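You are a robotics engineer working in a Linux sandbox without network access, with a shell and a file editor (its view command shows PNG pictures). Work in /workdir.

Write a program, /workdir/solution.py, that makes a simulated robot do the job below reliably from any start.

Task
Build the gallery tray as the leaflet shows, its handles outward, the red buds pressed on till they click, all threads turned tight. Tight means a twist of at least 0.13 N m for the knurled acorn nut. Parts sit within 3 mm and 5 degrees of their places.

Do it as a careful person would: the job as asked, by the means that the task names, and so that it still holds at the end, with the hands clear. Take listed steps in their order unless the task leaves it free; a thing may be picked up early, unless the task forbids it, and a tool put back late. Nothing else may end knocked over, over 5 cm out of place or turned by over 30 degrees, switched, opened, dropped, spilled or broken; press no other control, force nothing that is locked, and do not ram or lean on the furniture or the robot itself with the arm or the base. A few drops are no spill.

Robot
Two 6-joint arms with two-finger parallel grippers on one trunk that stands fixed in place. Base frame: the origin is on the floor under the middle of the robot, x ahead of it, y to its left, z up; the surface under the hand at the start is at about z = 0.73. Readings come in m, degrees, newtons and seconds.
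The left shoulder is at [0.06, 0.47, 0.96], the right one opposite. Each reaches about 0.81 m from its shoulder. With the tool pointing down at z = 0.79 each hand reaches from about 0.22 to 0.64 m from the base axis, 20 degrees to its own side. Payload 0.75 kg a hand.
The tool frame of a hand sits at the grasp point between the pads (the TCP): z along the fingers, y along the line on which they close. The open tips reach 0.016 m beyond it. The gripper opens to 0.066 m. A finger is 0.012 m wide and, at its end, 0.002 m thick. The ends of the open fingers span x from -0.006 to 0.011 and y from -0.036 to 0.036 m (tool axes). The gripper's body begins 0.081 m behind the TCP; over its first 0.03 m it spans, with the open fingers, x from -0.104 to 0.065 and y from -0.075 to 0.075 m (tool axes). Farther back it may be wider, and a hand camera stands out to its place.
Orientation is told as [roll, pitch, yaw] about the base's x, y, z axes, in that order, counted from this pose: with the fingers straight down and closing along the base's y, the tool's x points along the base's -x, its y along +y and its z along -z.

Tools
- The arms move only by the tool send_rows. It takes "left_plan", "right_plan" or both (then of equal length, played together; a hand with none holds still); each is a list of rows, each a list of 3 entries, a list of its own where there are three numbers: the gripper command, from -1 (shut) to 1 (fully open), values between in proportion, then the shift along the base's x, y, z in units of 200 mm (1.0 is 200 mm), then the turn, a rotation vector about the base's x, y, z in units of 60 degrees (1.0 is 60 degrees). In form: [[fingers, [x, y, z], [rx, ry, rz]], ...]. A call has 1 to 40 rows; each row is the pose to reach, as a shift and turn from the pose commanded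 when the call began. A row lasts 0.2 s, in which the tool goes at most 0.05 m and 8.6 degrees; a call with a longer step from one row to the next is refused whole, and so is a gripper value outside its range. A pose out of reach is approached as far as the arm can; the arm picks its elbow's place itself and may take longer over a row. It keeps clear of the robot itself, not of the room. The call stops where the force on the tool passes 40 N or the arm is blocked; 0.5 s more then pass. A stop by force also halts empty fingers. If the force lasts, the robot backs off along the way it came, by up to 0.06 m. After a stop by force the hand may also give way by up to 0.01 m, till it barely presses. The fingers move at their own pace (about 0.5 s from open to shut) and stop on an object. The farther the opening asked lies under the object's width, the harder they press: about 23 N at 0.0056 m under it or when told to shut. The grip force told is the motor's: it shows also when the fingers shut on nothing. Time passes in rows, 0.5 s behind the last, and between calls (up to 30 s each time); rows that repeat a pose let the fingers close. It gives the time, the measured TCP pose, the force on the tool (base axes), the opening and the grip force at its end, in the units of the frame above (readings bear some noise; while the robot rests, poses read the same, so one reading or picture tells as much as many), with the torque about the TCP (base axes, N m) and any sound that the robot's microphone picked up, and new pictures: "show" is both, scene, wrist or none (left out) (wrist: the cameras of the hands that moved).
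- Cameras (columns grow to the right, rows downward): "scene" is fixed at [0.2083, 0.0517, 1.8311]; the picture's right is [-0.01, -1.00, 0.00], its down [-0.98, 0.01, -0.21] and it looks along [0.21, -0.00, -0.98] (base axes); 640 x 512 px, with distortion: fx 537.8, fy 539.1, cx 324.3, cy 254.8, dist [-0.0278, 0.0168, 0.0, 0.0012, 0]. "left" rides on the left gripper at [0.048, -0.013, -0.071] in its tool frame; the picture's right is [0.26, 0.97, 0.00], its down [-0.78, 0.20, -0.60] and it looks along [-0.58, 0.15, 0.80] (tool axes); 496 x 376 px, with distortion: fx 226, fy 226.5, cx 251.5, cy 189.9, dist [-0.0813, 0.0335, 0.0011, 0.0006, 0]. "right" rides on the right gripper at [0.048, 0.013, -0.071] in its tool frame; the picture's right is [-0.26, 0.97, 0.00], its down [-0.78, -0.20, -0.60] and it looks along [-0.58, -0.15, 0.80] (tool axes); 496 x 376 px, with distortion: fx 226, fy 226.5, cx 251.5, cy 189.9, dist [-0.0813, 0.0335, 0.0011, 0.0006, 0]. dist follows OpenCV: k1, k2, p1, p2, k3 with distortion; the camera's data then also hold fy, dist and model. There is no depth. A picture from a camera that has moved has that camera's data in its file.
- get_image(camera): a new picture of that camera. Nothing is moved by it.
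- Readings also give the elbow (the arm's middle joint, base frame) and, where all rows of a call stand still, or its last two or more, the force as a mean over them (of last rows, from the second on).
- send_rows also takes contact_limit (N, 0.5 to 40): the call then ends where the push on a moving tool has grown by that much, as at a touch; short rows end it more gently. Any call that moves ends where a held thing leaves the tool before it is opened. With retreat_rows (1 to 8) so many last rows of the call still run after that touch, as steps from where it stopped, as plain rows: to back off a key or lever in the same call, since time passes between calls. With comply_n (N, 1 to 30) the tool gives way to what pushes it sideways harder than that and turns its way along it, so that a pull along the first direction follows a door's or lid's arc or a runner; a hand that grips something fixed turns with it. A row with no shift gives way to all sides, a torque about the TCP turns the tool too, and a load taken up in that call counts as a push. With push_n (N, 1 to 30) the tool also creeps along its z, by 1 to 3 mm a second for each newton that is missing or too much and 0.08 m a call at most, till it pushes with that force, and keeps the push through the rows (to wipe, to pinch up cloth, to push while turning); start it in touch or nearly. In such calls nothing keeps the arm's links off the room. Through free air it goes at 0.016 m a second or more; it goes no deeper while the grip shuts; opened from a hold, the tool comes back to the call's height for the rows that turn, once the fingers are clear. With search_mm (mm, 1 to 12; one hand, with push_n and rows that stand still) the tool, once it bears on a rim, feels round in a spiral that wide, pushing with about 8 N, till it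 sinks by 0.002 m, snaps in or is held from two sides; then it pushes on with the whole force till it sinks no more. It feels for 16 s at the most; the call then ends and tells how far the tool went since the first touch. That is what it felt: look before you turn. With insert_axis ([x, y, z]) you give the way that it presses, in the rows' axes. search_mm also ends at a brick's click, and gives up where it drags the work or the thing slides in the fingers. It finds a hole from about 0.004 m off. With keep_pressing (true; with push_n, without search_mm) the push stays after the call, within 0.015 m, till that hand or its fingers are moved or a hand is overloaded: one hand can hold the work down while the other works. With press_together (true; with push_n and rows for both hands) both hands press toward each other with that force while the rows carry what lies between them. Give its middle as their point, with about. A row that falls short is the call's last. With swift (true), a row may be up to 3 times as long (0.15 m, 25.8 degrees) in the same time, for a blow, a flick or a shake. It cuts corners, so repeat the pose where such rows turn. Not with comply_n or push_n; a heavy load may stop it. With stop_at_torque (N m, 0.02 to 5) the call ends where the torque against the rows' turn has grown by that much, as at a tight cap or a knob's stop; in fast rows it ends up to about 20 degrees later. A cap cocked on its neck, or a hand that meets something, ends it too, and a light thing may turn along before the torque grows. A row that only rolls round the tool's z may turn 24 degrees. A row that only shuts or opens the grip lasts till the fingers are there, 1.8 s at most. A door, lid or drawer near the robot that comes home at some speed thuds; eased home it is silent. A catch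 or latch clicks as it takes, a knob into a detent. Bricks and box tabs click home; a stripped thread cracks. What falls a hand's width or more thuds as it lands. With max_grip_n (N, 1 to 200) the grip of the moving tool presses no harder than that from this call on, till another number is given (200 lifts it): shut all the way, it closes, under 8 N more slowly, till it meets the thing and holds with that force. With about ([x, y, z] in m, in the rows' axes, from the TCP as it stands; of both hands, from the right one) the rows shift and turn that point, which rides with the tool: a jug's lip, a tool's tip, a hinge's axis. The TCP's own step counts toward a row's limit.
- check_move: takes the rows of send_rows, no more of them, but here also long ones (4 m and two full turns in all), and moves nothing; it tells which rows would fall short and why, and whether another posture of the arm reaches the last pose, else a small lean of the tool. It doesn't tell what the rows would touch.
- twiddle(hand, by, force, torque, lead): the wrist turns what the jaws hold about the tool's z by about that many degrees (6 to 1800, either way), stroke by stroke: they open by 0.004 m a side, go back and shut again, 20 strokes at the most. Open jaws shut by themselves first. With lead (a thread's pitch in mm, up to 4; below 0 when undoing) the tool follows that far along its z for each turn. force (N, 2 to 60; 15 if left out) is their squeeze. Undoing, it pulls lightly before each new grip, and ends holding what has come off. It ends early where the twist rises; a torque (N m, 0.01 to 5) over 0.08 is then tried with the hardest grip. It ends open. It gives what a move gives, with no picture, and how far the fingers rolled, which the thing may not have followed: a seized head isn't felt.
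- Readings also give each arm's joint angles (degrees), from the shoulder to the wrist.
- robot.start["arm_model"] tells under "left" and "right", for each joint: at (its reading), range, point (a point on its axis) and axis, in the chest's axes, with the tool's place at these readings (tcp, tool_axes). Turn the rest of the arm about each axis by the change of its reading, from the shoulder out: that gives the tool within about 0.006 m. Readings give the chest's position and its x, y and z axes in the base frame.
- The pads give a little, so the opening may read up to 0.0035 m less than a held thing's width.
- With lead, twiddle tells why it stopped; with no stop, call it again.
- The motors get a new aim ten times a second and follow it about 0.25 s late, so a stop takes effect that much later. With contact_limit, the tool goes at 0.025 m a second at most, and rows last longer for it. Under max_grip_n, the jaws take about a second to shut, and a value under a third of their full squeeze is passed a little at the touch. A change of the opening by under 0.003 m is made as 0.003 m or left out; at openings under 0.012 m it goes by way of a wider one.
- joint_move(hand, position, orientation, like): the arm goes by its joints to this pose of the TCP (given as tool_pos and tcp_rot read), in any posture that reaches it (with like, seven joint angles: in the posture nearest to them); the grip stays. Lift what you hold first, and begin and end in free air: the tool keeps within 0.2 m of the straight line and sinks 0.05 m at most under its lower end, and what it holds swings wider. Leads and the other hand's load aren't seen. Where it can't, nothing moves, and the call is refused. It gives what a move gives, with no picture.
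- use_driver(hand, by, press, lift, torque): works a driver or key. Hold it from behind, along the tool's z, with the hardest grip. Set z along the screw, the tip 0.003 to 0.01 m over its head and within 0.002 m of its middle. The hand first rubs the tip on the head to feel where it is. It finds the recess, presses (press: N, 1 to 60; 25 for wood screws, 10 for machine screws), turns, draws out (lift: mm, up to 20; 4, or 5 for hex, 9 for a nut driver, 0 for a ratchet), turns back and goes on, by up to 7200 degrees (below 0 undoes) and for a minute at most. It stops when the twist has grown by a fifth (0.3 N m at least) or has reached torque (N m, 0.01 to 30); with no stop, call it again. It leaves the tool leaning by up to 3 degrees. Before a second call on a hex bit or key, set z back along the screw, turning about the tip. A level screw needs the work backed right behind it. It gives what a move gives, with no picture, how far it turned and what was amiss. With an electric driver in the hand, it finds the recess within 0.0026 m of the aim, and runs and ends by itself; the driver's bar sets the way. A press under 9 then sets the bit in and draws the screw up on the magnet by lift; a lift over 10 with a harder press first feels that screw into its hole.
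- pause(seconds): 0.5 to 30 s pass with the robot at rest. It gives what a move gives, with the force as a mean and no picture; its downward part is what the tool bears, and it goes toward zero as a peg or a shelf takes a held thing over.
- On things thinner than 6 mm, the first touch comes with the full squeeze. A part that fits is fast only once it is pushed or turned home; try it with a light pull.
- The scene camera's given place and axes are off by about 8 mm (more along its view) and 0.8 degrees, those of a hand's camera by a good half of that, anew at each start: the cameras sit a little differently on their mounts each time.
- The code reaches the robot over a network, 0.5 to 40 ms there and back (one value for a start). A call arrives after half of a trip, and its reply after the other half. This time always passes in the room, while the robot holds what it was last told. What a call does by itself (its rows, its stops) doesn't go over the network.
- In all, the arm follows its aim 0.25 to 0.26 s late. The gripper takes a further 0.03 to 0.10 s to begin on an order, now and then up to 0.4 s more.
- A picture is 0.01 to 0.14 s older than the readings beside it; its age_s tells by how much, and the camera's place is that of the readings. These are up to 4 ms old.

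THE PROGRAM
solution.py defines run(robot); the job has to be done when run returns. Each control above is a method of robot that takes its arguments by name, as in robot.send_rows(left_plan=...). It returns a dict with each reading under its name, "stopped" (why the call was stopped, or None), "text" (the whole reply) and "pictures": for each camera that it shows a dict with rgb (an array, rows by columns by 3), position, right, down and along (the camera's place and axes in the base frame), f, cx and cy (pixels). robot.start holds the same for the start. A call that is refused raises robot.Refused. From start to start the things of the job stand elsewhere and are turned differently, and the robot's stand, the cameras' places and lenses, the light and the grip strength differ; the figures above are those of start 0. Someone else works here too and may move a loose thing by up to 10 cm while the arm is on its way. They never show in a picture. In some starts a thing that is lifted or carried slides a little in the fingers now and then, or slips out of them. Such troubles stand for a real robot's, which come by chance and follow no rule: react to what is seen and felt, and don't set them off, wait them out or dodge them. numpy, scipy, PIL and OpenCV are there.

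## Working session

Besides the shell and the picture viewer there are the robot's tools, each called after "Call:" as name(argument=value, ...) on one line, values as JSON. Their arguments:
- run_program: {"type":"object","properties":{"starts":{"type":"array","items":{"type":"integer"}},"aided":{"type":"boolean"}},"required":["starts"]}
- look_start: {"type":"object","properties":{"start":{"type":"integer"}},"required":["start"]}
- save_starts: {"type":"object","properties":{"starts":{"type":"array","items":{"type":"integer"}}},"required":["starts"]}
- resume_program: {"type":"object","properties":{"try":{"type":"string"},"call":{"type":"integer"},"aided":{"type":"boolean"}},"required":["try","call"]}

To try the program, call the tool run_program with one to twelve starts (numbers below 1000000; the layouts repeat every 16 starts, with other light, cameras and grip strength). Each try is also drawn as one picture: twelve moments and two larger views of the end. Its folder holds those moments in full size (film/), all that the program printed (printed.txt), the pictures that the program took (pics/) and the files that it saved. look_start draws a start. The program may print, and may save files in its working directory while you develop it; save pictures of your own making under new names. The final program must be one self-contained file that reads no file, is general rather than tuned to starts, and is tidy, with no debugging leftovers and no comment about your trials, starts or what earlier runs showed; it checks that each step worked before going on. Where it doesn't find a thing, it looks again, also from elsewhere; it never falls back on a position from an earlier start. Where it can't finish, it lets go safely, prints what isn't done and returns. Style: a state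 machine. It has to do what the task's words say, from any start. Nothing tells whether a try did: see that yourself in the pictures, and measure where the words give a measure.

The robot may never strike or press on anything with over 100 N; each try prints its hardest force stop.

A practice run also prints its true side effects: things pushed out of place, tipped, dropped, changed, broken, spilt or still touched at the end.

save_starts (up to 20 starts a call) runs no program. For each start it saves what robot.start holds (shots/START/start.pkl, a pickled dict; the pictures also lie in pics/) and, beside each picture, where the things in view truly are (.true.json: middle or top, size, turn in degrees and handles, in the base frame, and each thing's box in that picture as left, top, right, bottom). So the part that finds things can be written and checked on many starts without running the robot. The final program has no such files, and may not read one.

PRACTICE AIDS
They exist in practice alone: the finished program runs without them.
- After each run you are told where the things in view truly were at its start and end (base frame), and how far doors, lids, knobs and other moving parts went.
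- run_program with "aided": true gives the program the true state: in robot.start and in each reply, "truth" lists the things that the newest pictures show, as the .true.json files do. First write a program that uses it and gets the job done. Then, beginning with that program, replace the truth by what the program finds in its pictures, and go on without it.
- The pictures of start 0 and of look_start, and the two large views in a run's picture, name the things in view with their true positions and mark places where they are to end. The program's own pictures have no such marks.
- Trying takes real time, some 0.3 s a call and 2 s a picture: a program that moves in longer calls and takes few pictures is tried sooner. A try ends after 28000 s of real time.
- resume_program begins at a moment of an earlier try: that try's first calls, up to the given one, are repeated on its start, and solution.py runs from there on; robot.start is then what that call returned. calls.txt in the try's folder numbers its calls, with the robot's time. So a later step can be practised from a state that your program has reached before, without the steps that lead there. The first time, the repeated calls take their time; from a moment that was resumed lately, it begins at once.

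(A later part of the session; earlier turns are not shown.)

```bash
cd /workdir; cat src/c_view.py
```

```text
# ---------------------------------------------------------------- pictures

class Segmenter:
    """A small U-net that scores every second pixel of a hand camera's picture for each class."""

    WIDTHS = (24, 40, 56, 72)
    DOWN_BLOCKS = (1, 1, 1, 3)
    UP_BLOCKS = (1, 2, 2)

    def __init__(self):
        widths, sizes = self.WIDTHS, [(4, 3, self.WIDTHS[0])]
        for stage, width in enumerate(widths):
            sizes += [(2, widths[stage - 1], width)] * (stage > 0) + [(3, width, width)] * self.DOWN_BLOCKS[stage]
        for stage in (2, 1, 0):
            sizes += [(1, widths[stage + 1], widths[stage])]
            sizes += [(3, widths[stage], widths[stage])] * self.UP_BLOCKS[stage]
        sizes += [(1, widths[0], 32), (1, 32, HOLE + 1)]
        data, at, self.layers = zlib.decompress(base64.b85decode(''.join(WEIGHTS.split()))), 0, []
        for size, inputs, outputs in sizes:
            scale, bias = np.frombuffer(data, '<f4', 2 * outputs, at).reshape(2, -1)
            steps = np.frombuffer(data, 'i1', size * size * inputs * outputs, at + 8 * outputs)
            at += 8 * outputs + len(steps)
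            self.layers.append((size, steps.reshape(-1, outputs) * scale, bias))

    def __call__(self, rgb):
        layers = iter(self.layers)

        def convolve(x, rectify=True):
            size, weights, bias = next(layers)
            stride = 2 - size % 2
            margin = (size - stride) // 2
            x = np.pad(np.maximum(x, 0) if rectify else x, ((margin, margin), (margin, margin), (0, 0)))
            windows = np.lib.stride_tricks.sliding_window_view(x, (size, size), (0, 1))[::stride, ::stride]
            rows = windows.transpose(0, 1, 3, 4, 2).reshape(-1, len(weights))
            return (rows @ weights + bias).reshape(*windows.shape[:2], -1)

        height, width = rgb.shape[:2]
        x = convolve(np.pad(rgb, ((0, -height % 16), (0, -width % 16), (0, 0)), 'edge').astype('f4') / 64 - 1.7, False)
        skips = []
        for stage, blocks in enumerate(self.DOWN_BLOCKS):
            if stage:
                x = convolve(x)
            for _ in range(blocks):
                x = x + convolve(x)
            skips.append(x)
        for stage in (2, 1, 0):
            x = convolve(x).repeat(2, 0).repeat(2, 1) + skips[stage]
            for _ in range(self.UP_BLOCKS[stage]):
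                x = x + convolve(x)
        return convolve(convolve(x))[:height // 2, :width // 2]


# The bright metal parts look much alike, so they make one group more, for where it's certain which is meant.
GROUPS = [CLASSES[kind] + [HOLE] * (kind in RADIUS) for kind in COUNT] + [BRIGHT]


class Outline:
    """Points on the visible outline of a model, with the picture's normal outward and the class on either side.

    On a part's silhouette, all of its classes count as one group; the groups are numbered after the classes.
    """

    def __init__(self, points, normals, classes, beyond, weights):
        self.points, self.normals, self.classes, self.beyond, self.weights = points, normals, classes, beyond, weights


class View:
    """One picture of a hand camera as class maps of half its size. R and eye are the camera's believed pose."""

    def __init__(self, hand, picture, scores):
        self.hand, self.joints, self.opening = hand, hand.joints.copy(), hand.opening
        self.focal = np.array([picture['f'], picture.get('fy', picture['f'])])
        self.centre = np.array([picture['cx'], picture['cy']])
        self.lens = np.array(picture.get('dist', np.zeros(5)), float)
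        self.size = np.array(picture['rgb'].shape[1::-1])
        scores = np.ascontiguousarray(scores.transpose(2, 0, 1))
        self.labels, top = scores.argmax(0), scores.max(0)
        second = np.where(scores == top, -99, scores).max(0)
        margins = list(scores - np.where(scores == top, second, top))
        for group in GROUPS:
            own = np.isin(range(len(scores)), group)
            margins.append(scores[own].max(0) - scores[~own].max(0))
        self.margins = np.concatenate(margins)
        self.chances = np.exp(np.maximum(scores - top, -30))
        self.chances /= self.chances.sum(0)
        self.R, self.eye = np.eye(3), np.zeros(3)

    def project(self, points):
        seen = (points - self.eye) @ self.R
        x, y = np.moveaxis(seen[..., :2] / np.maximum(seen[..., 2:], 1e-3), -1, 0)
        r2 = np.minimum(x * x + y * y, 4)
        k1, k2, p1, p2, _ = self.lens
        gain = 1 + r2 * (k1 + r2 * k2)
        return self.centre + self.focal * np.stack([x * gain + 2 * p1 * x * y + p2 * (r2 + 2 * x * x),
                                                    y * gain + 2 * p2 * x * y + p1 * (r2 + 2 * y * y)], -1)

    def rays(self, pixels):
        matrix = np.array([[self.focal[0], 0, self.centre[0]], [0, self.focal[1], self.centre[1]], [0, 0, 1]])
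        flat = cv2.undistortPointsIter(np.asarray(pixels, float).reshape(-1, 1, 2), matrix, self.lens, None, None,
                                       (cv2.TERM_CRITERIA_COUNT, 10, 0)).reshape(-1, 2)
        return unit(np.c_[flat, np.ones(len(flat))]) @ self.R.T

    def shows(self, points, border=3):
        pixels, ahead = self.project(points), (points - self.eye) @ self.R[:, 2]
        inside = ((pixels > border) & (pixels < self.size - 1 - border)).all(-1)
        return inside & (ahead > np.maximum(.02, .5 * np.linalg.norm(points - self.eye, axis=-1)))

    def label_at(self, pixels):
        cells = np.clip((pixels + .5) / 2, 0, self.size // 2 - 1).astype(int)
        return self.labels[cells[..., 1], cells[..., 0]]

    def misses(self, points):
        """Whether these points lie near and in plain view, above the gripper, with nothing there but the ground."""
        pixels = self.project(points)
        plain = self.shows(points) & (pixels[:, 1] < self.size[1] / 2) & (norm(points[0] - self.eye) < .28)
        return np.mean(plain & np.isin(self.label_at(pixels), (OTHER, MAT, FLOOR))) > .75

    def outline(self, model, others, reach, certain):
        """The part of a model's outline that is in the picture, within reach (m) and hidden by nothing."""
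        kind, R, p = model
        edges = [s.outline((self.eye - p) @ R) for s in SHAPES[kind]]
        own = np.concatenate([s.points[e] for s, e in zip(SHAPES[kind], edges)])
        spans = np.concatenate([s.spans[e] for s, e in zip(SHAPES[kind], edges)])
        points = own @ R.T + p
        distance = np.linalg.norm(points - self.eye, axis=1)
        keep = self.shows(points) & (distance < reach)
        if kind.startswith('finger'):
            keep &= own[:, 2] > -12 * MM
        if keep.sum() < 6:
            return None
        own, points, distance = own[keep], points[keep], distance[keep]
        pixels = self.project(points)
        along = (self.project(points + spans[keep] @ R.T / 100) - pixels) * 100
        normals = unit(along[:, ::-1] * [1, -1])
        sides = np.stack([pixels - .5 * normals, pixels + .5 * normals], 1)
        far, classes, which = (a.reshape(-1, 2) for a in cast([model] + others, self.eye, self.rays(sides)))
        flip = (which[:, 1] == 0) & ((which[:, 0] != 0) | (classes[:, 0] == HOLE) | (far[:, 1] < far[:, 0] - 4 * MM))
        normals[flip], classes[flip], which[flip] = -normals[flip], classes[flip, ::-1], which[flip, ::-1]
        keep = (which[:, 0] == 0) & (classes[:, 0] != classes[:, 1]) & (far.min(1) > distance - 4 * MM)
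        if not kind.startswith('finger'):
            keep &= (self.label_at(pixels + 2 * normals) != FINGER) | (which[:, 1] == 0) | (classes[:, 1] == FINGER)
            keep &= self.label_at(pixels - 2 * normals) != FINGER
        if kind == 'mat':
            keep &= (self.label_at(pixels + 2 * normals) <= MAT) & (self.label_at(pixels - 2 * normals) <= MAT)
        weights = np.minimum(np.linalg.norm(along, axis=1) / 3, 1.5)
        if weights[keep].sum() < 5:
            return None
        inner = classes[:, 0]
        if kind in COUNT:
            inner = np.where(np.isin(classes, CLASSES[kind] + [HOLE]).all(1) | (inner == HOLE), inner,
                             HOLE + 1 + list(COUNT).index(kind))
            inner[certain & np.isin(classes[:, 0], BRIGHT[:-1]) & ~np.isin(classes[:, 1], BRIGHT)] = HOLE + len(GROUPS)
        return Outline(own[keep], normals[keep], inner[keep], classes[keep, 1], weights[keep])

    def borders(self, pixels, outline, reach):
        """How far along each normal, within reach (pixels), the inner class ends; nan where it doesn't."""
        steps = np.arange(-np.ceil(reach.max()), np.ceil(reach.max()) + 1)
        probes = pixels[:, None] + steps[:, None] * outline.normals[:, None]
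        cells = np.clip((probes - .5) / 2, 0, self.size // 2 - 1).astype('f4')
        cells[..., 1] += outline.classes[:, None] * len(self.labels)
        margin = cv2.remap(self.margins, cells, None, cv2.INTER_LINEAR)
        ends = (margin[:, :-1] > 0) & (margin[:, 1:] <= 0)
        offsets = steps[:-1] + margin[:, :-1] / np.maximum(margin[:, :-1] - margin[:, 1:], 1e-6)
        offsets = np.where(ends & (abs(offsets) < reach[:, None]), offsets, np.inf)
        offsets = offsets[np.arange(len(pixels)), abs(offsets).argmin(1)]
        past = pixels + (np.nan_to_num(offsets, posinf=0) + 1.5)[:, None] * outline.normals
        beyond = self.label_at(past)
        covered = (beyond == FINGER) & (outline.beyond != FINGER) & (outline.classes != FINGER)
        covered |= (outline.classes == MAT) & (beyond != OTHER)
        return np.where(np.isfinite(offsets) & ~covered, offsets, np.nan)


class Fit:
    """A model moved, within its doubt (6 x 6), till its outline lies on the borders of the picture's classes.

    share is how much of the outline then agrees, present how much of it shows the model's classes at all,
    strain how far the move goes against the doubt; information and pull describe the measurement.
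    """

    def __init__(self, view, model, doubt, others, reach=.5, certain=False):
        kind, self.R, self.p = model
        self.shift, self.size, self.share, self.present, self.strain = np.zeros(6), 0., 0., 0., 0.
        self.bare, self.taken = 0., False
        prior = np.diag([0.] * 6 + [1 / .2 ** 2] + [1 / .12 ** 2] * 2)
        prior[:6, :6] = np.linalg.inv(doubt)
        outline, moved = None, np.inf
        for stage in range(8):
            if moved > 1:
                outline, moved = view.outline((kind, self.R, self.p), others, reach, certain), 0
            if outline is None:
                self.size = 0.
                return
            points = outline.points @ self.R.T + self.p
            pixels = view.project(points)
            slope = ((view.project(points + 1e-5 * np.eye(3)[:, None]) - pixels) * outline.normals).sum(-1).T / 1e-5
            J = np.c_[slope, np.cross(points - self.p, slope), np.ones(len(points)), outline.normals]
            spread = np.sqrt(((J[:, :6] @ doubt) * J[:, :6]).sum(1))
            close = max(1.3, .85 * MM * view.focal[0] / np.linalg.norm(points - view.eye, axis=1).mean())
            least = 1.2 + close
            search = np.maximum(np.minimum(3 * spread + 2, 60) * .55 ** stage, least)
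            offsets = view.borders(pixels, outline, search)
            found, offsets, step = np.isfinite(offsets), np.nan_to_num(offsets), np.zeros(9)
            for _ in range(4):
                miss = offsets - J @ step
                weights = found * outline.weights / (.16 * search) ** 2 / (1 + (miss / (.3 * search)) ** 2) / 2
                H, b = J.T @ (J * weights[:, None]), J.T @ (weights * offsets)
                step = np.linalg.solve(H + prior, b - prior[:, :6] @ self.shift)
            b += H[:, :6] @ self.shift
            self.shift += step[:6]
            self.p, self.R = model[2] + self.shift[:3], turn(self.shift[3:]) @ model[1]
            change = abs(J[:, :6] @ step[:6]).max()
            moved += change
            if search.max() <= least and change < .5:
                break
        self.size = outline.weights.sum()
        self.share = outline.weights @ (found & (abs(offsets - J @ step) < close)) / self.size
        inner = view.label_at(pixels - 1.5 * outline.normals)
        alike = np.isin(inner, BRIGHT) & (outline.classes == HOLE + len(GROUPS))
        self.present = outline.weights @ (alike | np.isin(inner, CLASSES[kind] + [HOLE])) / self.size
        self.bare = outline.weights @ np.isin(inner, (OTHER, MAT)) / self.size
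        self.strain = self.shift @ prior[:6, :6] @ self.shift
        blur = H[:6, 6:] @ np.linalg.inv((H + prior)[6:, 6:])
        H, b = H[:6, :6] - blur @ H[6:, :6], b[:6] - blur @ b[6:]
        floor = np.linalg.inv(np.eye(6) + H @ np.diag([(.08 * MM) ** 2] * 3 + [(.04 * DEG) ** 2] * 3))
        self.information, self.pull = floor @ H, floor @ b
```

```bash
cd /workdir; cat src/d_world.py
```

```text
# ---------------------------------------------------------------- what is where

def doubt(sideways, upward, tilt, yaw):
    """A pose's covariance in the base's axes from spreads in mm and degrees."""
    return np.diag(np.array([sideways * MM, sideways * MM, upward * MM, tilt * DEG, tilt * DEG, yaw * DEG]) ** 2)


def carried(jacobian, lever):
    """The Jacobian of a pose that rides on another at this lever."""
    return np.r_[jacobian[:3] - skew(lever) @ jacobian[3:], jacobian[3:]]


def doubt_about(axes, lever, shifts, turns):
    """The covariance of a pose that may shift (mm) along these axes and turn (degrees) about a point at -lever."""
    J = carried(np.kron(np.eye(2), axes), lever) * np.r_[np.array(shifts) * MM, np.array(turns) * DEG]
    return J @ J.T


class Thing:
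    """A rigid thing whose pose is held relative to its parent: the base (None), a hand or the frame."""

    def __init__(self, world, kind, R, p, covariance, parent=None):
        self.world, self.kind, self.slots = world, kind, world.take_slots(6)
        self.lost, self.failures, self.misfits = False, 0, 0
        self.put(R, p, covariance, parent)

    def put(self, R, p, covariance, parent=None):
        base_R, base_p = parent.pose() if parent else (np.eye(3), np.zeros(3))
        self.parent, self.own_R, self.own_p = parent, base_R.T @ R, (p - base_p) @ base_R
        self.world.covariance[self.slots] = self.world.covariance[:, self.slots] = 0
        self.loosen(covariance)

    def loosen(self, covariance):
        axes = np.kron(np.eye(2), self.parent.R if self.parent else np.eye(3))
        self.world.covariance[np.ix_(self.slots, self.slots)] += axes.T @ covariance @ axes

    def pose(self):
        if not self.parent:
            return self.own_R, self.own_p
        R, p = self.parent.pose()
        return R @ self.own_R, p + R @ self.own_p

    @property
    def R(self):
        return self.pose()[0]

    @property
    def p(self):
        return self.pose()[1]

    @property
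    def middle(self):
        R, p = self.pose()
        return p + R[:, 2] * HEIGHT.get(self.kind, 0) / 2

    def model(self):
        return (self.kind, *self.pose())

    def cloud(self):
        R, p = self.pose()
        return CLOUDS[self.kind] @ R.T + p

    def jacobian(self):
        if self.parent:
            R = self.parent.R
            J = carried(self.parent.jacobian(), R @ self.own_p)
        else:
            R, J = np.eye(3), np.zeros((6, len(self.world.covariance)))
        J[:, self.slots] += np.kron(np.eye(2), R)
        return J

    def correct(self, change):
        self.own_p, self.own_R = self.own_p + change[:3], turn(change[3:]) @ self.own_R


class World:
    """One Kalman filter over the arms' errors, the cameras' mounts and the poses of all things."""

    def __init__(self):
        self.covariance, self.corrected = np.zeros((300, 300)), np.zeros(300)
        self.free_slots = list(range(300))
        self.hands, self.things, self.mat, self.last_seen = [], [], None, {}

    def take_slots(self, count):
        taken, self.free_slots = self.free_slots[:count], self.free_slots[count:]
        return taken

    def add(self, kind, R, p, covariance):
        self.things.append(Thing(self, kind, R, p, covariance))
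        return self.things[-1]

    def forget(self, thing):
        if thing.kind in RADIUS or thing.kind == 'handle':
            if thing in self.things:
                self.things.remove(thing)
                self.free_slots += thing.slots
        thing.lost, thing.misfits, self.last_seen[thing.kind] = True, 0, thing.p
        if thing.parent in self.hands:
            thing.put(*thing.pose(), doubt(0, 0, 0, 0))

    def known(self, *kinds):
        return [t for t in self.things if (t.kind in kinds or not kinds) and not t.lost
                and not (t.parent and t.parent.lost)]

    def loose(self, *kinds):
        return [t for t in self.known(*kinds) if not t.parent]

    def inside_mat(self, p):
        """How far points lie within the mat's edges."""
        return (BOARD - abs((p - self.mat.p) @ self.mat.R)[..., :2]).min(-1)

    def floor_at(self, p, margin=0.):
        """The height of the plate, the mat or the table under points; plate and mat count as wider by margin."""
        floor = np.where(self.inside_mat(p) > -margin, MAT_TOP, TABLE_TOP)
        for plate in self.known('plate'):
            if plate.parent not in self.hands:
                own = (p - plate.p) @ plate.R
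                height = plate.p[2] + own[..., :2] @ plate.R[2, :2] + 2.2 * MM
                within = (np.array([.132, .092]) - abs(own[..., :2])).min(-1)
                floor = np.where(within > np.where(p[..., 2] > height - .01, -margin, .009), height, floor)
        return floor

    def ground(self, points):
        """The height of the mat or the table if all these points are over the one or the other."""
        inside = self.inside_mat(points)
        return MAT_TOP if inside.min() > 0 else TABLE_TOP if inside.max() < -2 * MM else np.inf

    def rest(self, thing):
        """If the thing stands or lies wholly on the mat or on the table, it has a resting tilt and that height."""
        R, p = thing.pose()
        floor, J = self.ground(FEET[thing.kind] @ R.T + p), thing.jacobian()
        height, tilt = {'baluster': (5, 26), 'nut': (5, 28), 'bud': (5, 28), 'rosette': (3, 12)}.get(thing.kind, (3, 3))
        if abs(p[2] - floor) < height * MM and tilt_of(R) < tilt * DEG:
            information = np.diag([(.3 * MM) ** -2] + [((.6 if thing.kind in RADIUS else .1) * DEG) ** -2] * 2)
            self.measure(J[2:5], information, information @ [floor - p[2], *np.cross(R[:, 2], UP)[:2]])
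        elif thing.kind in ('baluster', 'nut', 'bud'):
            cloud = thing.cloud()
            lowest = cloud[cloud[:, 2].argmin()]
            drop = lowest[2] - self.ground(np.array([thing.middle + side * .008 * R[:, 2] for side in (1, -1)]))
            lean = min(np.array(RESTING_TILTS[thing.kind]) * DEG - tilt_of(R), key=abs)
            if abs(drop) < 7 * MM and abs(lean) < 17 * DEG:
                rows = np.array([carried(J, lowest - p)[2], unit(np.cross(UP, R[:, 2])) @ J[3:]])
                information = np.diag([(1 * MM) ** -2, ((3 if thing.kind == 'baluster' else 8) * DEG) ** -2])
                self.measure(rows, information, information @ [-drop, lean])

    def measure(self, J, information, pull):
        cross = self.covariance @ J.T
        gain = cross @ np.linalg.inv(np.eye(len(J)) + information @ J @ cross)
        self.covariance -= gain @ information @ cross.T
        self.covariance = (self.covariance + self.covariance.T) / 2
        self.correct(gain @ pull)

    def correct(self, change):
        self.corrected += change
        for node in self.hands + [h.camera for h in self.hands] + self.things + [self.mat] * bool(self.mat):
            node.correct(change[node.slots])

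    @contextmanager
    def looking_back(self):
        """Afterwards the hands stand again as they do now, whichever earlier views were entered."""
        now = [(hand, hand.joints, hand.opening) for hand in self.hands]
        try:
            yield
        finally:
            for hand, joints, opening in now:
                hand.stand_at(joints, opening)

    def enter(self, view):
        """Sets the view's hand as it stood when the picture was taken."""
        view.hand.stand_at(view.joints, view.opening)
        view.R, view.eye = view.hand.camera.pose()

    def models(self, view, without=None):
        things = [t for t in self.known() + view.hand.fingers if t is not without]
        return [t.model() for t in things if t.kind not in RADIUS or view.shows(t.middle, -60)]

    def relative(self, view, thing):
        """The Jacobian and the covariance of a thing's pose as the camera sees it."""
        J = thing.jacobian() - carried(view.hand.camera.jacobian(), thing.p - view.eye)
        return J, J @ self.covariance @ J.T + doubt(.03, .03, .02, .02)

    def of_tray(self, thing):
        return isinstance(thing.parent, Thing) or thing.kind == 'frame' and not thing.parent

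    def track(self, view, thing):
        """Measures a known thing in the view; follows it if it was nudged and forgets it if it is gone."""
        view.R, view.eye = view.hand.camera.pose()
        small, fixed = thing.kind in RADIUS, thing is self.mat or thing in view.hand.fingers
        J, spread = self.relative(view, thing)
        setting = self.models(view, thing), .33 if small else .5, bool(thing.parent)
        fit = Fit(view, thing.model(), spread, *setting)
        if not fit.size:
            return fit
        if (fit.share < .6 or fit.strain > 22) and not fixed and not self.of_tray(thing):
            nudge = doubt(4, 3, 12, 20) if small else doubt(4, 4, 5, 3) if thing.parent else doubt(6, .5, .4, 3)
            second = Fit(view, thing.model(), spread + nudge, *setting)
            better = second.share > max(.6, fit.share + (.12 if fit.strain < 22 else -.05))
            if better and second.size > (8 if small else 20):
                thing.loosen(nudge)
                fit = second
            fit.present = max(fit.present, second.present if second.share > .45 else 0)
        fit.taken = fit.share > .5 and fit.strain < 40
        if fit.taken:
            self.measure(J, fit.information, fit.pull)
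        elif small and not thing.parent and view.misses(thing.cloud()):
            self.forget(thing)
        return fit

    def track_tray(self, view, frame):
        """Measures frame, plate and rail; takes them to have been nudged if, together, they then fit much better."""
        members = [t for kind in LARGE[:3] for t in self.known(kind) if frame in (t, t.parent)]
        covariance, corrected = self.covariance.copy(), self.corrected.copy()

        def attempt(nudge):
            self.correct(corrected - self.corrected)
            self.covariance = covariance.copy()
            frame.loosen(nudge)
            fits = {t: self.track(view, t) for t in members}
            size = sum(fit.size for fit in fits.values())
            return sum(fit.size * fit.share * (fit.strain < 40) for fit in fits.values()) / (size + 1e-9), size, fits

        nudges = doubt(0, 0, 0, 0), doubt(1.3, .2, .1, .5), doubt(6, .5, .4, 3)
        share, size, fits = attempt(nudges[0])
        if share > .58 or size < 40:
            return fits
        shares = [max(share, .4)] + [attempt(nudge)[0] - margin for nudge, margin in zip(nudges[1:], (.07, .17))]
        return attempt(nudges[np.argmax(shares)])[2]

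    def judge(self, thing, fits):
        """Forgets a large part if its place is bare, or if view after view disagrees with it and all that it bears."""
        fits = [fit for t, fit in fits.items() if thing in (t, t.parent) and t.kind not in RADIUS]
        size, agreeing, bare = np.sum([[f.size, f.size * f.share, f.size * f.bare] for f in fits] + [[0, 0, 0]], 0)
        if size > (45 if thing.kind == 'handle' else 90):
            thing.misfits = 0 if agreeing > .45 * size else thing.misfits + (agreeing < .3 * size)
            if agreeing < .25 * size and bare > .55 * size or thing.misfits > 2:
                self.forget(thing)

    def observe(self, view):
        """Takes in all that a view shows; returns the fit of each thing in it."""
        self.enter(view)
        fits = {thing: self.track(view, thing) for thing in view.hand.fingers + [self.mat]}
        for frame in self.loose('frame'):
            fits.update(self.track_tray(view, frame))
        for thing in sorted(self.known(), key=lambda t: (t.parent is view.hand, (*LARGE, t.kind).index(t.kind))):
            if thing not in fits and (thing.kind not in RADIUS or view.shows(thing.middle, -10)):
                fits[thing] = self.track(view, thing)
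        self.enter(view)
        if not any(hand.held and hand.held.kind in LARGE[:3] for hand in self.hands):
            for thing in self.loose(*LARGE):
                self.judge(thing, fits)
        for thing in self.loose(*RADIUS):
            if thing in fits and fits[thing].size and fits[thing].share < .85 and norm(thing.p - view.eye) < .26:
                self.reconsider(view, thing)
        for kind in RADIUS:
            self.spot(view, kind)
        for thing in self.loose(*FEET):
            self.rest(thing)
        return {t: fit for t, fit in fits.items() if fit.size}

    def resting_poses(self, kind, eye, ray):
        """The poses, with their doubts, in which a small part whose middle lies on this ray may rest."""
        def at_height(z):
            return eye + ray * (z - eye[2]) / ray[2]

        floors = {round(float(self.floor_at(at_height(MAT_TOP + z * MM), margin * MM)), 3)
                  for z, margin in ((8, -10), (8, 10), (32, -5))}
        spread = doubt(3, 1.5 * len(floors), 5 * len(floors), 12)
        axes = [UP] + [np.sin(tilt * DEG) * level(angle * DEG) + np.cos(tilt * DEG) * UP
                       for tilt in RESTING_TILTS[kind]
                       for angle in range(0, 180 if tilt == 90 and kind in ('baluster', 'rosette') else 360, 30)]
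        for axis in axes:
            R = swing(UP, axis)
            rise = -((CLOUDS[kind] - UP * HEIGHT[kind] / 2) @ R[2]).min()
            for floor in floors:
                yield R, at_height(floor + rise) - axis * HEIGHT[kind] / 2, spread

    def guess(self, view, kind, pixel, others, rival=None):
        """The best pose of a small part near this pixel, with its doubt; None if none fits or beats the rival."""
        ray = view.rays(pixel)[0]
        distance = (MAT_TOP + 8 * MM - view.eye[2]) / min(ray[2], -1e-3)
        if not .05 < distance < .36 or self.inside_mat(view.eye + ray * distance) < -.14:
            return None
        half = int(view.focal[0] / 2 * .017 / distance / (ray @ view.R[:, 2]) ** 1.5) + 2
        slide = half // 2
        cells = np.round((pixel - .5) / 2).astype(int) + np.stack(np.meshgrid(*[np.arange(-half - slide,
                                                                                         half + slide + 1)] * 2), -1)
        held = np.clip(cells, 0, view.size // 2 - 1)
        rays = view.rays(cells * 2 + .5).reshape(*cells.shape[:2], 3)
        chances = view.chances[:, held[..., 1], held[..., 0]]
        small = [m for m in others if m[0] in RADIUS]
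        hidden = (cells != held).any(-1) | (cast(small, view.eye, rays.reshape(-1, 3))[2] >= 0).reshape(cells.shape[:2])
        classes, own = CLASSES[kind] + [HOLE], chances[CLASSES[kind]].sum(0)
        gains = np.stack([np.where(hidden, -.3, np.log((chances[c] + .15 * own + .7 * chances[FINGER] + .03)
                                                       / (1.03 - own - .5 * chances[HOLE]))) for c in classes], -1)

        def painted(R, p, window):
            met = cast([(kind, R, p)], view.eye, window.reshape(-1, 3))[1].reshape(window.shape[:2])
            return (met[..., None] == classes).astype('f4')

        ranked = []
        for R, p, spread in self.resting_poses(kind, view.eye, ray):
            scores = cv2.matchTemplate(gains.astype('f4'), painted(R, p, rays[slide:-slide, slide:-slide]),
                                       cv2.TM_CCORR)
            row, column = np.unravel_index(scores.argmax(), scores.shape)
            before, after = rays[half + slide, half + slide], rays[half + row, half + column]
            drop = p[2] + R[2, 2] * HEIGHT[kind] / 2 - view.eye[2]
            ranked.append((scores.max(), R, p + drop * (after / after[2] - before / before[2]), spread))
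        ranked.sort(key=lambda entry: -entry[0])
        best, result = (painted(*rival, rays) * gains).sum() * 1.04 if rival else 0, None
        for _, R, p, spread in ranked[:3]:
            fit = Fit(view, (kind, R, p), spread, others)
            score = (painted(fit.R, fit.p, rays) * gains).sum() - fit.strain * 2
            way = fit.p + fit.R[:, 2] * HEIGHT[kind] / 2 - view.eye
            covered = cast([m for m in others if m[0] in LARGE], view.eye, unit(way)[None])[0][0] < norm(way) - .01
            if fit.share > .6 and fit.size > 9 and score > max(best, 0) and not covered:
                best, result = score, (fit.R, fit.p, spread)
        return result

    def reconsider(self, view, thing):
        better = self.guess(view, thing.kind, view.project(thing.middle), self.models(view, thing), thing.pose())
        if better:
            thing.put(*better)
            self.track(view, thing)

    def spot(self, view, kind):
        """Adds the small parts of this kind that the view shows and no known thing explains."""
        mask = np.isin(view.labels, CLASSES[kind])
        mask |= (view.labels == HOLE) & (cv2.dilate(mask.astype('u1'), np.ones((7, 7))) > 0)
        for _ in range(8):
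            if len(rows) < 20:
                return
            explaining = [t.model() for t in self.known('handle', *RADIUS)]
            mask[rows, columns] = cast(explaining, view.eye, view.rays(np.c_[columns, rows] * 2 + .5))[2] < 0
            depth = cv2.GaussianBlur(cv2.distanceTransform(np.pad(mask, 1).astype('u1'), cv2.DIST_L2, 3), (0, 0), 1.5)
            if depth.max() < 1.6:
                return
            row, column = np.array(np.unravel_index(depth.argmax(), depth.shape)) - 1
            found = self.guess(view, kind, np.array([column, row]) * 2 + .5, self.models(view))
            if found and len(self.free_slots) > 30:
                middle = found[1] + found[0][:, 2] * HEIGHT[kind] / 2
                for old in self.loose(*RADIUS):
                    if norm(old.middle - middle) < 12 * MM:
                        self.forget(old)
                self.track(view, self.add(kind, *found))
            rows, columns = np.ogrid[:mask.shape[0], :mask.shape[1]]
            mask &= np.hypot(rows - row, columns - column) > 1.5 * depth.max() + 1

    def plan_view(self, views, layers, step):
        """For each (class, height) a map from above, over all views: 1 where it shows, -1 where it doesn't."""
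        x, y = np.meshgrid(np.arange(.05, .9, step), np.arange(-.75, .85, step), indexing='ij')
        maps = []
        for wanted, height in layers:
            points, total, weight = np.stack([x, y, np.full(x.shape, height)], -1), 0, .15
            for view in views:
                self.enter(view)
                cells = ((view.project(points) - .5) / 2).astype('f4')
                against = view.chances[OTHER] + (wanted != MAT) * view.chances[MAT]
                near = view.shows(points) * np.minimum(.3 / np.linalg.norm(points - view.eye, axis=-1), 1) ** 4
                pro, contra = (cv2.remap(m, cells, None, cv2.INTER_LINEAR) for m in (view.chances[wanted], against))
                total, weight = total + near * (pro - contra), weight + near * (pro + contra)
            maps.append(total / weight)
        return np.dstack(maps).astype('f4'), np.array([x[0, 0], y[0, 0]])

    def match(self, kind, views, layers, floor, step, yaws):
        """The level pose at which a large part fits the views best, and the share of it that they confirm."""
        evidence, corner = self.plan_view(views, [(c, floor + z) for c, z in layers], step)
        for thing in self.known(kind):
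            for x, y in (thing.cloud()[:, :2] - corner) / step:
                cv2.circle(evidence, (int(y), int(x)), 2, (0,) * 4, -1)
        half = int(np.linalg.norm(CLOUDS[kind][:, :2], axis=1).max() / step) + 1
        x, y = np.mgrid[-half:half + 1, -half:half + 1] * step
        rays = unit(np.c_[x.ravel(), y.ravel(), np.full(x.size, -3.)])
        met = cast([(kind, np.eye(3), np.zeros(3))], 3 * UP, rays)[1].reshape(x.shape)
        stencil = (met[..., None] == [c for c, _ in layers]).astype('f4')
        evidence, best = np.pad(evidence, ((half, half), (half, half), (0, 0))), (-1,)
        for yaw in yaws:
            turned = cv2.warpAffine(stencil, cv2.getRotationMatrix2D((half, half), yaw, 1), x.shape)
            scores = cv2.matchTemplate(evidence, turned.reshape(stencil.shape), cv2.TM_CCORR) / stencil.sum()
            if scores.max() > best[0]:
                best = scores.max(), rot_z(yaw * DEG), np.r_[
                    corner + step * np.array(np.unravel_index(scores.argmax(), scores.shape)), floor]
        return best

    def calibrate(self, views):
        """Finds the mat and the large parts in the first views and, by them, the errors of arms and cameras."""
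        score, R, p = self.match('mat', views, [(MAT, 0)], MAT_TOP, 8 * MM, range(0, 180, 3))
        if score < .25:
            return False
        self.mat = Thing(self, 'mat', R, p, doubt(20, .1, .03, 2))
        start = self.covariance.copy()
        lasting = [slot for hand in self.hands for slot in hand.slots[:9] + hand.camera.slots]
        for round_ in range(6):
            if round_ >= 3:
                self.locate_missing(views)
            self.covariance = start.copy()
            for thing in self.things:
                thing.loosen(doubt(6, 4, 2.5, 2))
            drift = np.linalg.solve(start[np.ix_(lasting, lasting)], self.corrected[lasting])
            for view in views:
                self.enter(view)
                for thing in view.hand.fingers + [self.mat] + self.known():
                    self.track(view, thing)
            self.correct(-self.covariance[:, lasting] @ drift)
        return True

    def locate_missing(self, views):
        for kind in LARGE:
            while sum(t.kind == kind and not t.lost for t in self.things) < COUNT[kind] and self.locate(kind, views):
                pass

    def locate(self, kind, views):
        """Looks in the views for a large part that isn't known; returns whether it found one."""
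        layers = {'frame': [(FRAME_TOP, 22 * MM)], 'plate': [(FLOOR, 2.5 * MM)], 'rail': [(RAIL_TOP, 12 * MM)],
                  'handle': [(HANDLE_TOP, 8 * MM), (LOOP, 23 * MM)]}[kind]
        yaws = range(0, 360, 8) if kind == 'handle' else range(0, 180, 4)
        old = next((t for t in self.things if t.kind == kind and t.lost), None)
        load = [t for t in self.things if t.kind == 'plate' and old and t.parent is old]
        if load:
            score, R, p = self.match('plate', views, [(FLOOR, 24 * MM)], MAT_TOP, 3 * MM, yaws)
            R = R if R[:, 0] @ old.R[:, 0] > 0 else rot_z(np.pi) @ R
        else:
            floors = [MAT_TOP] + [MAT_TOP + .025, MAT_TOP + .05, MAT_TOP + .075] * bool(old)
            score, R, p = max((self.match(kind, views, layers, floor, 3 * MM, yaws) for floor in floors),
                              key=lambda found: found[0])
        if score < .2:
            return False
        spread = doubt(6, 8, 5, 3) if old else doubt(4, 4, 4 if kind == 'handle' else 2.5, 3)
        thing = old or self.add(kind, R, p, spread)
        thing.lost = False
        for _ in range(2):
            thing.put(R, p, spread)
            fits = []
            for view in sorted(views, key=lambda v: norm(v.eye - p)):
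                self.enter(view)
                fits += [self.track(view, t) for t in load + [thing]]
            R, p = thing.pose()
        if sum(f.size * f.share for f in fits) < max(.5 * sum(f.size for f in fits), 40):
            self.forget(thing)
        return not thing.lost
```

```bash
cd /workdir; cat src/e_arm.py
```

```text
# ---------------------------------------------------------------- the arms

LINKS = np.array([[0, 0, 0], [.0595, 0, .3], [0, 0, .2], [0, 0, .1], [0, 0, .1048], [0, 0, .095]])
LOWEST = np.array([-170, -95, 32, -120, 12, -168]) * DEG
HIGHEST = np.array([170, 67, 165, 120, 120, 168]) * DEG
DOWN = np.diag([-1., 1., -1.])
WIDE_OPEN = .066
WRIST_JUMP = .38 * DEG
YIELDING = np.array([1, 1, 1, 3, 3, 3])
# Points of the gripper (tool axes), each with the least x at which the robot lets it come near its trunk.
GUARDED = np.array([(0, 45, -86, 225), (0, -45, -86, 225), (31, 0, -85, 225), (0, 0, -139, 255), (0, 0, 0, 243)]) * MM


class Setback(Exception):
    """A step didn't work out; the state machine goes on from what it then sees."""


class Stuck(Exception):
    """The job can't be finished."""


def camera_pose(picture):
    left, _, right = np.linalg.svd(np.c_[picture['right'], picture['down'], picture['along']])
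    return left @ right, np.array(picture['position'])


class Hand:
    """An arm with its gripper and camera. Poses are true ones: the joints' readings plus the learnt errors."""

    def __init__(self, robot, world, side):
        self.robot, self.world, self.side, self.sign = robot, world, side, -1 if side == 'left' else 1
        self.shoulder = np.array([.06, -self.sign * .47, .96])
        self.slots, self.errors = world.take_slots(15), np.zeros(15)
        self.lost, self.grip, self.fingers, self.clicks = False, 1., [], 0
        self.held, self.hold, self.caught, self.taken_from = None, 0., False, None
        self.sag, self.unladen, self.laden, self.moves, self.adrift = np.zeros(6), np.zeros(6), False, 0, True
        self.read(robot.start)
        self.aim, self.last_look = self.chain(self.joints)[:2], self.joints
        self.wander = np.array([.6 * MM] * 3 + [.2 * DEG] * 3) ** 2
        world.covariance[self.slots, self.slots] = np.r_[(np.array([1.5, .4, .55, 2.8, 1.8, 2.6]) * DEG) ** 2,
                                                         (np.array([6, 2.5, 2]) * MM) ** 2, self.wander]
        self.joints = self.inverse(DOWN, np.array([.52, -self.sign * .3, .8]))
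        world.measure(self.jacobian()[:3], np.diag((np.array([1.5, 2.5, 1.5]) * MM) ** -2), np.zeros(3))
        self.read(robot.start)
        self.camera = Thing(world, 'camera', *camera_pose(robot.start['pictures'][side]), doubt(4, 4, .4, .4), self)
        self.mount = self.camera.own_R, self.camera.own_p
        self.fingers = [Thing(world, 'finger' + end, *self.pose(), np.zeros((6, 6)), self) for end in '+-']
        world.hands.append(self)
        self.read(robot.start)

    def chain(self, joints):
        """The tool's axes and place by the readings alone, and each joint's axis and place."""
        R, p, axes, places = np.eye(3), self.shoulder, [], []
        for angle, axis, link in zip(joints, 'zyyzyz', LINKS):
            axes.append(R[:, 2] * self.sign if axis == 'z' else R[:, 1])
            places.append(p)
            R = R @ (rot_z(self.sign * angle) if axis == 'z' else rot_y(angle))
            p = p + R @ link
        return R, p, np.array(axes), np.array(places)

    def inverse(self, R, p):
        """The joints' angles for one pose or a stack of them."""
        x, y, z = np.moveaxis(p - (LINKS[4, 2] + LINKS[5, 2]) * R[..., 2] - self.shoulder, -1, 0)
        far, upper, fore = np.sqrt(x * x + y * y + z * z), norm(LINKS[1]), LINKS[2, 2] + LINKS[3, 2]
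        swivel, lean = np.arctan2(y, x), np.arctan2(np.hypot(x, y), z)
        first = lean - np.arccos(np.minimum((upper ** 2 + far ** 2 - fore ** 2) / (2 * upper * far), 1))
        second = lean + np.arccos(np.minimum((fore ** 2 + far ** 2 - upper ** 2) / (2 * fore * far), 1))
        first = first - np.arctan2(LINKS[1, 0], LINKS[1, 2])
        along = np.stack([np.sin(second) * np.cos(swivel), np.sin(second) * np.sin(swivel), np.cos(second)], -1)
        across = np.stack([-np.sin(swivel), np.cos(swivel), 0 * swivel], -1)
        W = np.stack([np.cross(across, along), across, along], -2) @ R
        twist, roll = np.arctan2(W[..., 1, 2], W[..., 0, 2]), np.arctan2(W[..., 2, 1], -W[..., 2, 0])
        return np.stack([self.sign * swivel, first, second - first, self.sign * twist,
                         np.arccos(np.clip(W[..., 2, 2], -1, 1)), self.sign * roll], -1)

    def solve(self, R, p, near=None):
        """The readings at which the tool truly has this pose."""
        joints = self.inverse(turn(-self.errors[12:]) @ R, p - self.errors[6:9] - self.errors[9:12]) - self.errors[:6]
        middle = 0 if near is None else near[5]
        joints[..., 5] = (joints[..., 5] - middle + np.pi) % (2 * np.pi) - np.pi + middle
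        return joints

    def room_from_trunk(self, joints):
        """For a stack of readings, how far the gripper stays from where the robot won't let it go."""
        R, p = np.eye(3), self.shoulder
        for angles, axis, link in zip(joints.T, 'zyyzyz', LINKS):
            R = R @ Rotation.from_rotvec(np.outer(angles, (0, 0, self.sign) if axis == 'z' else (0, 1, 0))).as_matrix()
            p = p + R @ link
        x, _, z = (p[:, None] + GUARDED[:, :3] @ R.transpose(0, 2, 1)).T
        return (x.T + .55 * np.maximum(z.T - .866, 0) - GUARDED[:, 3]).min(1)

    def effort(self, R, p, start=None):
        """The cost of poses: for joints near their limits, for nearness to the trunk and for the way from start."""
        joints = self.solve(R, p)
        ease = np.array(np.minimum(joints - LOWEST, HIGHEST - joints).min(-1) / (14 * DEG))
        near = (ease > 0) & (p[..., 0] + .14 * np.minimum(-R[..., 0, 2], 0) < .32)
        if near.any():
            ease[near] = np.minimum(ease[near], self.room_from_trunk(joints[near]) / (15 * MM))
        way = 0 if start is None else .12 * abs(joints - start).max(-1)
        return np.where(ease > 0, .5 * np.maximum(1 - ease, 0) + way, np.inf)

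    def pose(self):
        R, p = self.chain(self.joints + self.errors[:6])[:2]
        return turn(self.errors[12:]) @ R, p + self.errors[6:9] + self.errors[9:12]

    @property
    def R(self):
        return self.pose()[0]

    @property
    def p(self):
        return self.pose()[1]

    def jacobian(self):
        _, p, axes, places = self.chain(self.joints + self.errors[:6])
        J = np.zeros((6, len(self.world.covariance)))
        J[:, self.slots] = np.c_[np.r_[np.cross(axes, p - places).T, axes.T], np.eye(6)[:, :3], np.eye(6)]
        return J

    def correct(self, change):
        self.errors += change

    def forget_posture(self, kept):
        """Lets the part of the error that goes with posture and load fade."""
        slots, covariance = self.slots[9:], self.world.covariance
        self.errors[9:] *= kept
        covariance[slots] *= kept
        covariance[:, slots] *= kept
        covariance[slots, slots] += (1 - kept ** 2) * self.wander

    def stand_at(self, joints, opening):
        moved = norm((joints - self.last_look) * [1, 1, 1, .6, .6, .25])
        self.forget_posture(np.exp(-(moved / .45) ** 2 - moved / 2))
        self.last_look = joints
        self.set_readings(joints, opening)

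    def set_readings(self, joints, opening):
        self.joints, self.opening = joints, opening
        for finger_, end in zip(self.fingers, (1, -1)):
            finger_.own_p = np.array([0, end * opening / 2, 0])

    def read(self, reply):
        name = self.side + '_'
        R = Rotation.from_euler('xyz', reply[name + 'tcp_rot'], degrees=True).as_matrix() @ DOWN
        self.set_readings(np.delete(reply[name + 'joint angles'], 2) * DEG, reply[name + 'opening'])
        self.sharpen(R, np.array(reply[name + 'tool_pos']))
        self.twist = -(reply[name + 'wrist_torque'] @ R[:, 2])

    def read_camera(self, picture):
        R, p = camera_pose(picture)
        R = R @ self.mount[0].T
        self.sharpen(R, p - R @ self.mount[1])

    def sharpen(self, R, p):
        """Refines the joints' angles by the tool's pose, which is told more finely."""
        rough_R, rough_p, axes, places = self.chain(self.joints)
        J = np.r_[np.cross(axes, rough_p - places).T / (.1 * MM), axes.T / (.06 * DEG), np.eye(6) / (.08 * DEG)]
        miss = np.r_[(p - rough_p) / (.1 * MM), turn_of(R @ rough_R.T) / (.06 * DEG), [0] * 6]
        self.joints = self.joints + np.linalg.lstsq(J, miss, rcond=None)[0]

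    def send(self, rows, aim):
        try:
            reply = self.robot.send_rows(**{self.side + '_plan': rows})
        except self.robot.Refused as refusal:
            raise Setback(f'a move was refused: {refusal}')
        self.read(reply)
        self.aim, self.clicks = aim, self.clicks + ('snap' in reply['text'])
        if reply['stopped']:
            self.aim, self.adrift = self.chain(self.joints)[:2], True
            raise Setback(reply['stopped'])

    def command(self, R, p):
        """Moves by the joints, after which the commanded pose is known; rows only add to it, and a stop upsets it."""
        angles = Rotation.from_matrix(R @ DOWN).as_euler('xyz', degrees=True)
        posture = np.insert(self.inverse(R, p) / DEG, 2, 0)
        try:
            reply = self.robot.joint_move(hand=self.side, position=p.tolist(), orientation=angles.tolist(),
                                          like=posture.tolist())
        except self.robot.Refused:
            return
        self.read(reply)
        self.aim, self.adrift = (self.chain(self.joints)[:2], True) if reply['stopped'] else ((R, p), False)
        if not self.laden:
            self.sag, self.moves = np.zeros(6), 1

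    def slackness(self, joints):
        """How far each joint comes to rest past its aim under its load, and the play that its friction leaves it."""
        _, p, axes, places = self.chain(joints)
        elbow, wrist, tool = ((np.cross(UP, point - places) * axes).sum(1) for point in (places[2], places[4], p))
        levers = .35 * elbow * (np.arange(6) == 1) + .35 * wrist + .3 * tool
        return self.sag + 3 * DEG * levers, np.array([.33, .2 + 1.4 * abs(levers[1]), .45, .1, .08, .33]) * DEG

    def follow(self, path, touching):
        """Plays a path of joint readings, each joint led by its sag and play; learns the sag unless touching."""
        sag, play = self.slackness(self.joints)
        lead = self.inverse(*self.aim) + sag - self.joints
        lead = np.clip(((lead + np.pi) % (2 * np.pi) - np.pi) / play, -1, 1)
        aims, last = [], len(path) - 1
        for index in range(last):
            ahead = path[min(index + 3, last)] - path[max(min(index, last - 3), 0)]
            lead = np.where(abs(ahead) > np.array([.03, .04, .05, .08, .06, .1]) * DEG, np.sign(ahead), lead / 2)
            sag, play = self.slackness(path[index + 1])
            aims.append(path[index + 1] - sag + lead * play)
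        poses = [self.chain(joints)[:2] for joints in aims]
        while poses:
            (R0, p0), rows = self.aim, []
            R, p = R0, p0
            while poses and len(rows) < 40 and (not rows or norm(rows[-1][2]) < 2.7):
                step, (R, p) = (R, p), poses[0]
                part = min(1, .048 / max(norm(p - step[1]), 1e-9), 8.4 * DEG / max(norm(turn_of(R @ step[0].T)), 1e-9))
                if part < 1:
                    R, p = turn(turn_of(R @ step[0].T) * part) @ step[0], step[1] + (p - step[1]) * part
                else:
                    poses.pop(0)
                rows.append([self.grip, ((p - p0) / .2).tolist(), (turn_of(R @ R0.T) / (60 * DEG)).tolist()])
            self.send(rows, (R, p))
        if not touching and not self.adrift:
            self.learn_sag(self.joints - aims[-1] - sag, lead, play)

    def learn_sag(self, excess, lead, play):
        """Takes in how far the joints rest off their aims; too much means that the commanded pose isn't as thought."""
        led, most = abs(lead) == 1, (4 if self.laden else 1.2) * DEG
        change = excess + np.where(led, lead * play, -np.clip(excess, -1.2 * play - .1 * DEG, 1.2 * play + .1 * DEG))
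        if self.moves > 5 and not self.laden and abs((self.sag + change) * [1, 1, 1, .5, 1, .5]).max() > .7 * DEG:
            self.adrift = True
            return
        self.moves += 1
        if abs(change).max() < 1.3 * most:
            self.sag = np.clip(self.sag + change / np.where(led, min(self.moves, 3), 1), -most, most)

    def change_load(self, laden):
        """Has the sag learnt anew: a heavy part was taken up or put down."""
        if laden != self.laden:
            self.sag, self.unladen = self.sag if laden else self.unladen, self.sag
        self.laden, self.moves = laden, int(not laden)

    def leg(self, start, R, p, pace, straight=True):
        """The joint readings, row by row, from start to a pose; pace is in m a row."""
        goal = self.solve(R, p, start if straight and norm(turn_of(self.chain(start)[0] @ R.T)) < .3 else None)
        if min((goal - LOWEST).min(), (HIGHEST - goal).min()) < -9 * DEG:
            raise Setback('a pose is out of reach')
        first, last = self.chain(start)[1], self.chain(goal)[1]

        def between(part):
            joints = start + (goal - start) * part
            turned, curved = self.chain(joints)[:2]
            direct = first + (last - first) * part
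            place = direct if straight else np.r_[curved[:2], direct[2]]
            found = self.inverse(turned, place)
            found[5] += 2 * np.pi * np.round((joints[5] - found[5]) / (2 * np.pi))
            return found if found[4] > 6 * DEG and abs(found - joints).max() < .5 else joints

        probes = [self.chain(between(part))[:2] for part in np.linspace(0, 1, 9)]
        length = 8 * max(norm(b[1] - a[1]) for a, b in zip(probes, probes[1:]))
        angle = 8 * max(norm(turn_of(b[0] @ a[0].T)) for a, b in zip(probes, probes[1:]))
        rows = max(length / pace, angle / (min(pace / .03, 1) ** .5 * 7 * DEG))
        if rows < 1 and length < 6 * MM:
            return [between(.7), goal]
        count = int(np.ceil(rows)) + 2
        speeds = np.minimum(np.minimum(np.arange(1, count + 1) / 1.6, np.arange(count, 0, -1) ** 1.5 / 4), 1)
        return [between(part) for part in np.cumsum(speeds) / speeds.sum()]

    def go(self, *legs, touching=False):
        """Runs through legs (R, p, pace[, straight])."""
        path = [self.joints]
        for leg in legs:
            path += self.leg(path[-1], *leg)
        self.follow(np.array(path), touching)
        if self.adrift and not touching:
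            self.command(*self.aim)
        if not touching and norm(self.p - legs[-1][1]) > (.045 if self.laden else .025):
            raise Setback('the arm fell short of its aim')

    def settle(self, R, p, tolerance, tries=3):
        for _ in range(tries):
            if norm((p - self.p) * [1, 1, .5]) < tolerance and norm(turn_of(R @ self.R.T)) < tolerance / .06:
                return
            self.go((R, p, .02))

    def levers(self, points):
        """How points that ride on the tool move with each joint (points x 3 x 6)."""
        _, _, axes, places = self.chain(self.joints + self.errors[:6])
        return np.cross(axes, points[:, None] - places - self.errors[6:9]).transpose(0, 2, 1)

    def line_up(self, own, targets, tolerance):
        """Brings points (tool axes) to where the shoulder alone lowers them on to their targets.

        Elbow and forearm stick and jump, so only the swivel and the wrist make the correction.
        """
        for attempt in range(5):
            points = self.p + own @ self.R.T
            J, miss = self.levers(points), targets - points
            J = np.r_[J[:, :2].reshape(-1, 6), 3 * J[:, 2].mean(0)[None], .03 * np.eye(6)[5:]]
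            miss = np.r_[miss[:, :2].ravel(), 3 * miss[:, 2].mean(), 0]

            def fitted(free, pitch=0.):
                change = pitch * np.eye(6)[4]
                change[free] = np.linalg.lstsq(J[:, free], miss - J @ change, rcond=None)[0]
                return np.linalg.norm((miss - J @ change)[:-2].reshape(-1, 2), axis=1).max(), change

            pitch = fitted([0, 1, 4, 5])[1][4]
            pitch = np.sign(pitch) * np.clip(abs(pitch), WRIST_JUMP, 1.5 * DEG)
            left, change = min(fitted([0, 1, 5]), fitted([0, 1, 5], pitch), key=lambda f: f[0] + .05 * abs(f[1][4]))
            if fitted([1])[0] < max(tolerance, left + .25 * MM) + .15 * MM * attempt:
                return
            change[1] = 0
            self.follow(self.joints + np.outer([0, .6, 1], change), False)

    def sink(self, height, firmly=False):
        """Lowers the tool to a height by the shoulder alone; firmly makes up once for what it falls short."""
        for attempt in range(1 + firmly):
            drop = self.p[2] - height
            if drop > .7 * MM:
                parts = np.r_[np.linspace(0, 1, int(drop / (3 * MM)) + 2), 1]
                angle = drop * (1 + attempt) / -self.levers(self.p[None])[0, 2, 1]
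                self.follow(self.joints + np.outer(parts * angle, np.eye(6)[1]), True)

    def pushing(self, depth):
        """The change of the joints' aims that presses straight down, as if to go deeper by so much."""
        lever = self.levers(self.p[None])[0, 2]
        return -depth * YIELDING * lever / (lever @ (YIELDING * lever))

    def press(self, depth, pace=3 * MM):
        """Presses on what the tool touches."""
        parts = np.r_[np.linspace(0, 1, int(depth / pace) + 2), 1]
        self.follow(self.joints + np.outer(parts, self.pushing(depth)), True)

    def relax(self):
        """Takes back the push on whatever the tool is touching."""
        self.follow(np.array([self.joints] * 2), True)

    def wiggle(self, R, p, radius, depth, yaw=0.):
        """Pressing down, feels round p at the present height in a growing spiral; turns to and fro by up to yaw."""
        path, push, p = [self.joints], self.pushing(depth), np.r_[p[:2], self.p[2]]
        for row in range(1, 25):
            part, angle = min(row / 18, 1), row * 2 * np.pi / 9
            turned = rot_z(yaw * part * np.sin(.6 * angle)) @ R
            path.append(self.solve(turned, p + radius * part * level(angle), path[0]) + push)
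        self.follow(np.array(path + [self.solve(R, p, path[0]) + push] * 2), True)

    def set_grip(self, width):
        """Opens to this width, or shuts with None, in the rows that follow."""
        self.grip = -1. if width is None else float(np.clip(2 * width / WIDE_OPEN - 1, -1, 1))

    def work_fingers(self, width):
        self.set_grip(width)
        self.send([[self.grip, [0, 0, 0], [0, 0, 0]]], self.aim)

    def roll(self, angle, step=23.8 * DEG):
        """Turns the tool about its own axis: clockwise, seen from behind, for an angle above 0."""
        R, p = self.aim
        angles = np.linspace(0, angle, int(np.ceil(abs(angle) / step)) + 1)[1:]
        rows = [[self.grip, [0, 0, 0], (R[:, 2] * a / (60 * DEG)).tolist()] for a in angles]
        self.send(rows, (R @ rot_z(angle), p))
```

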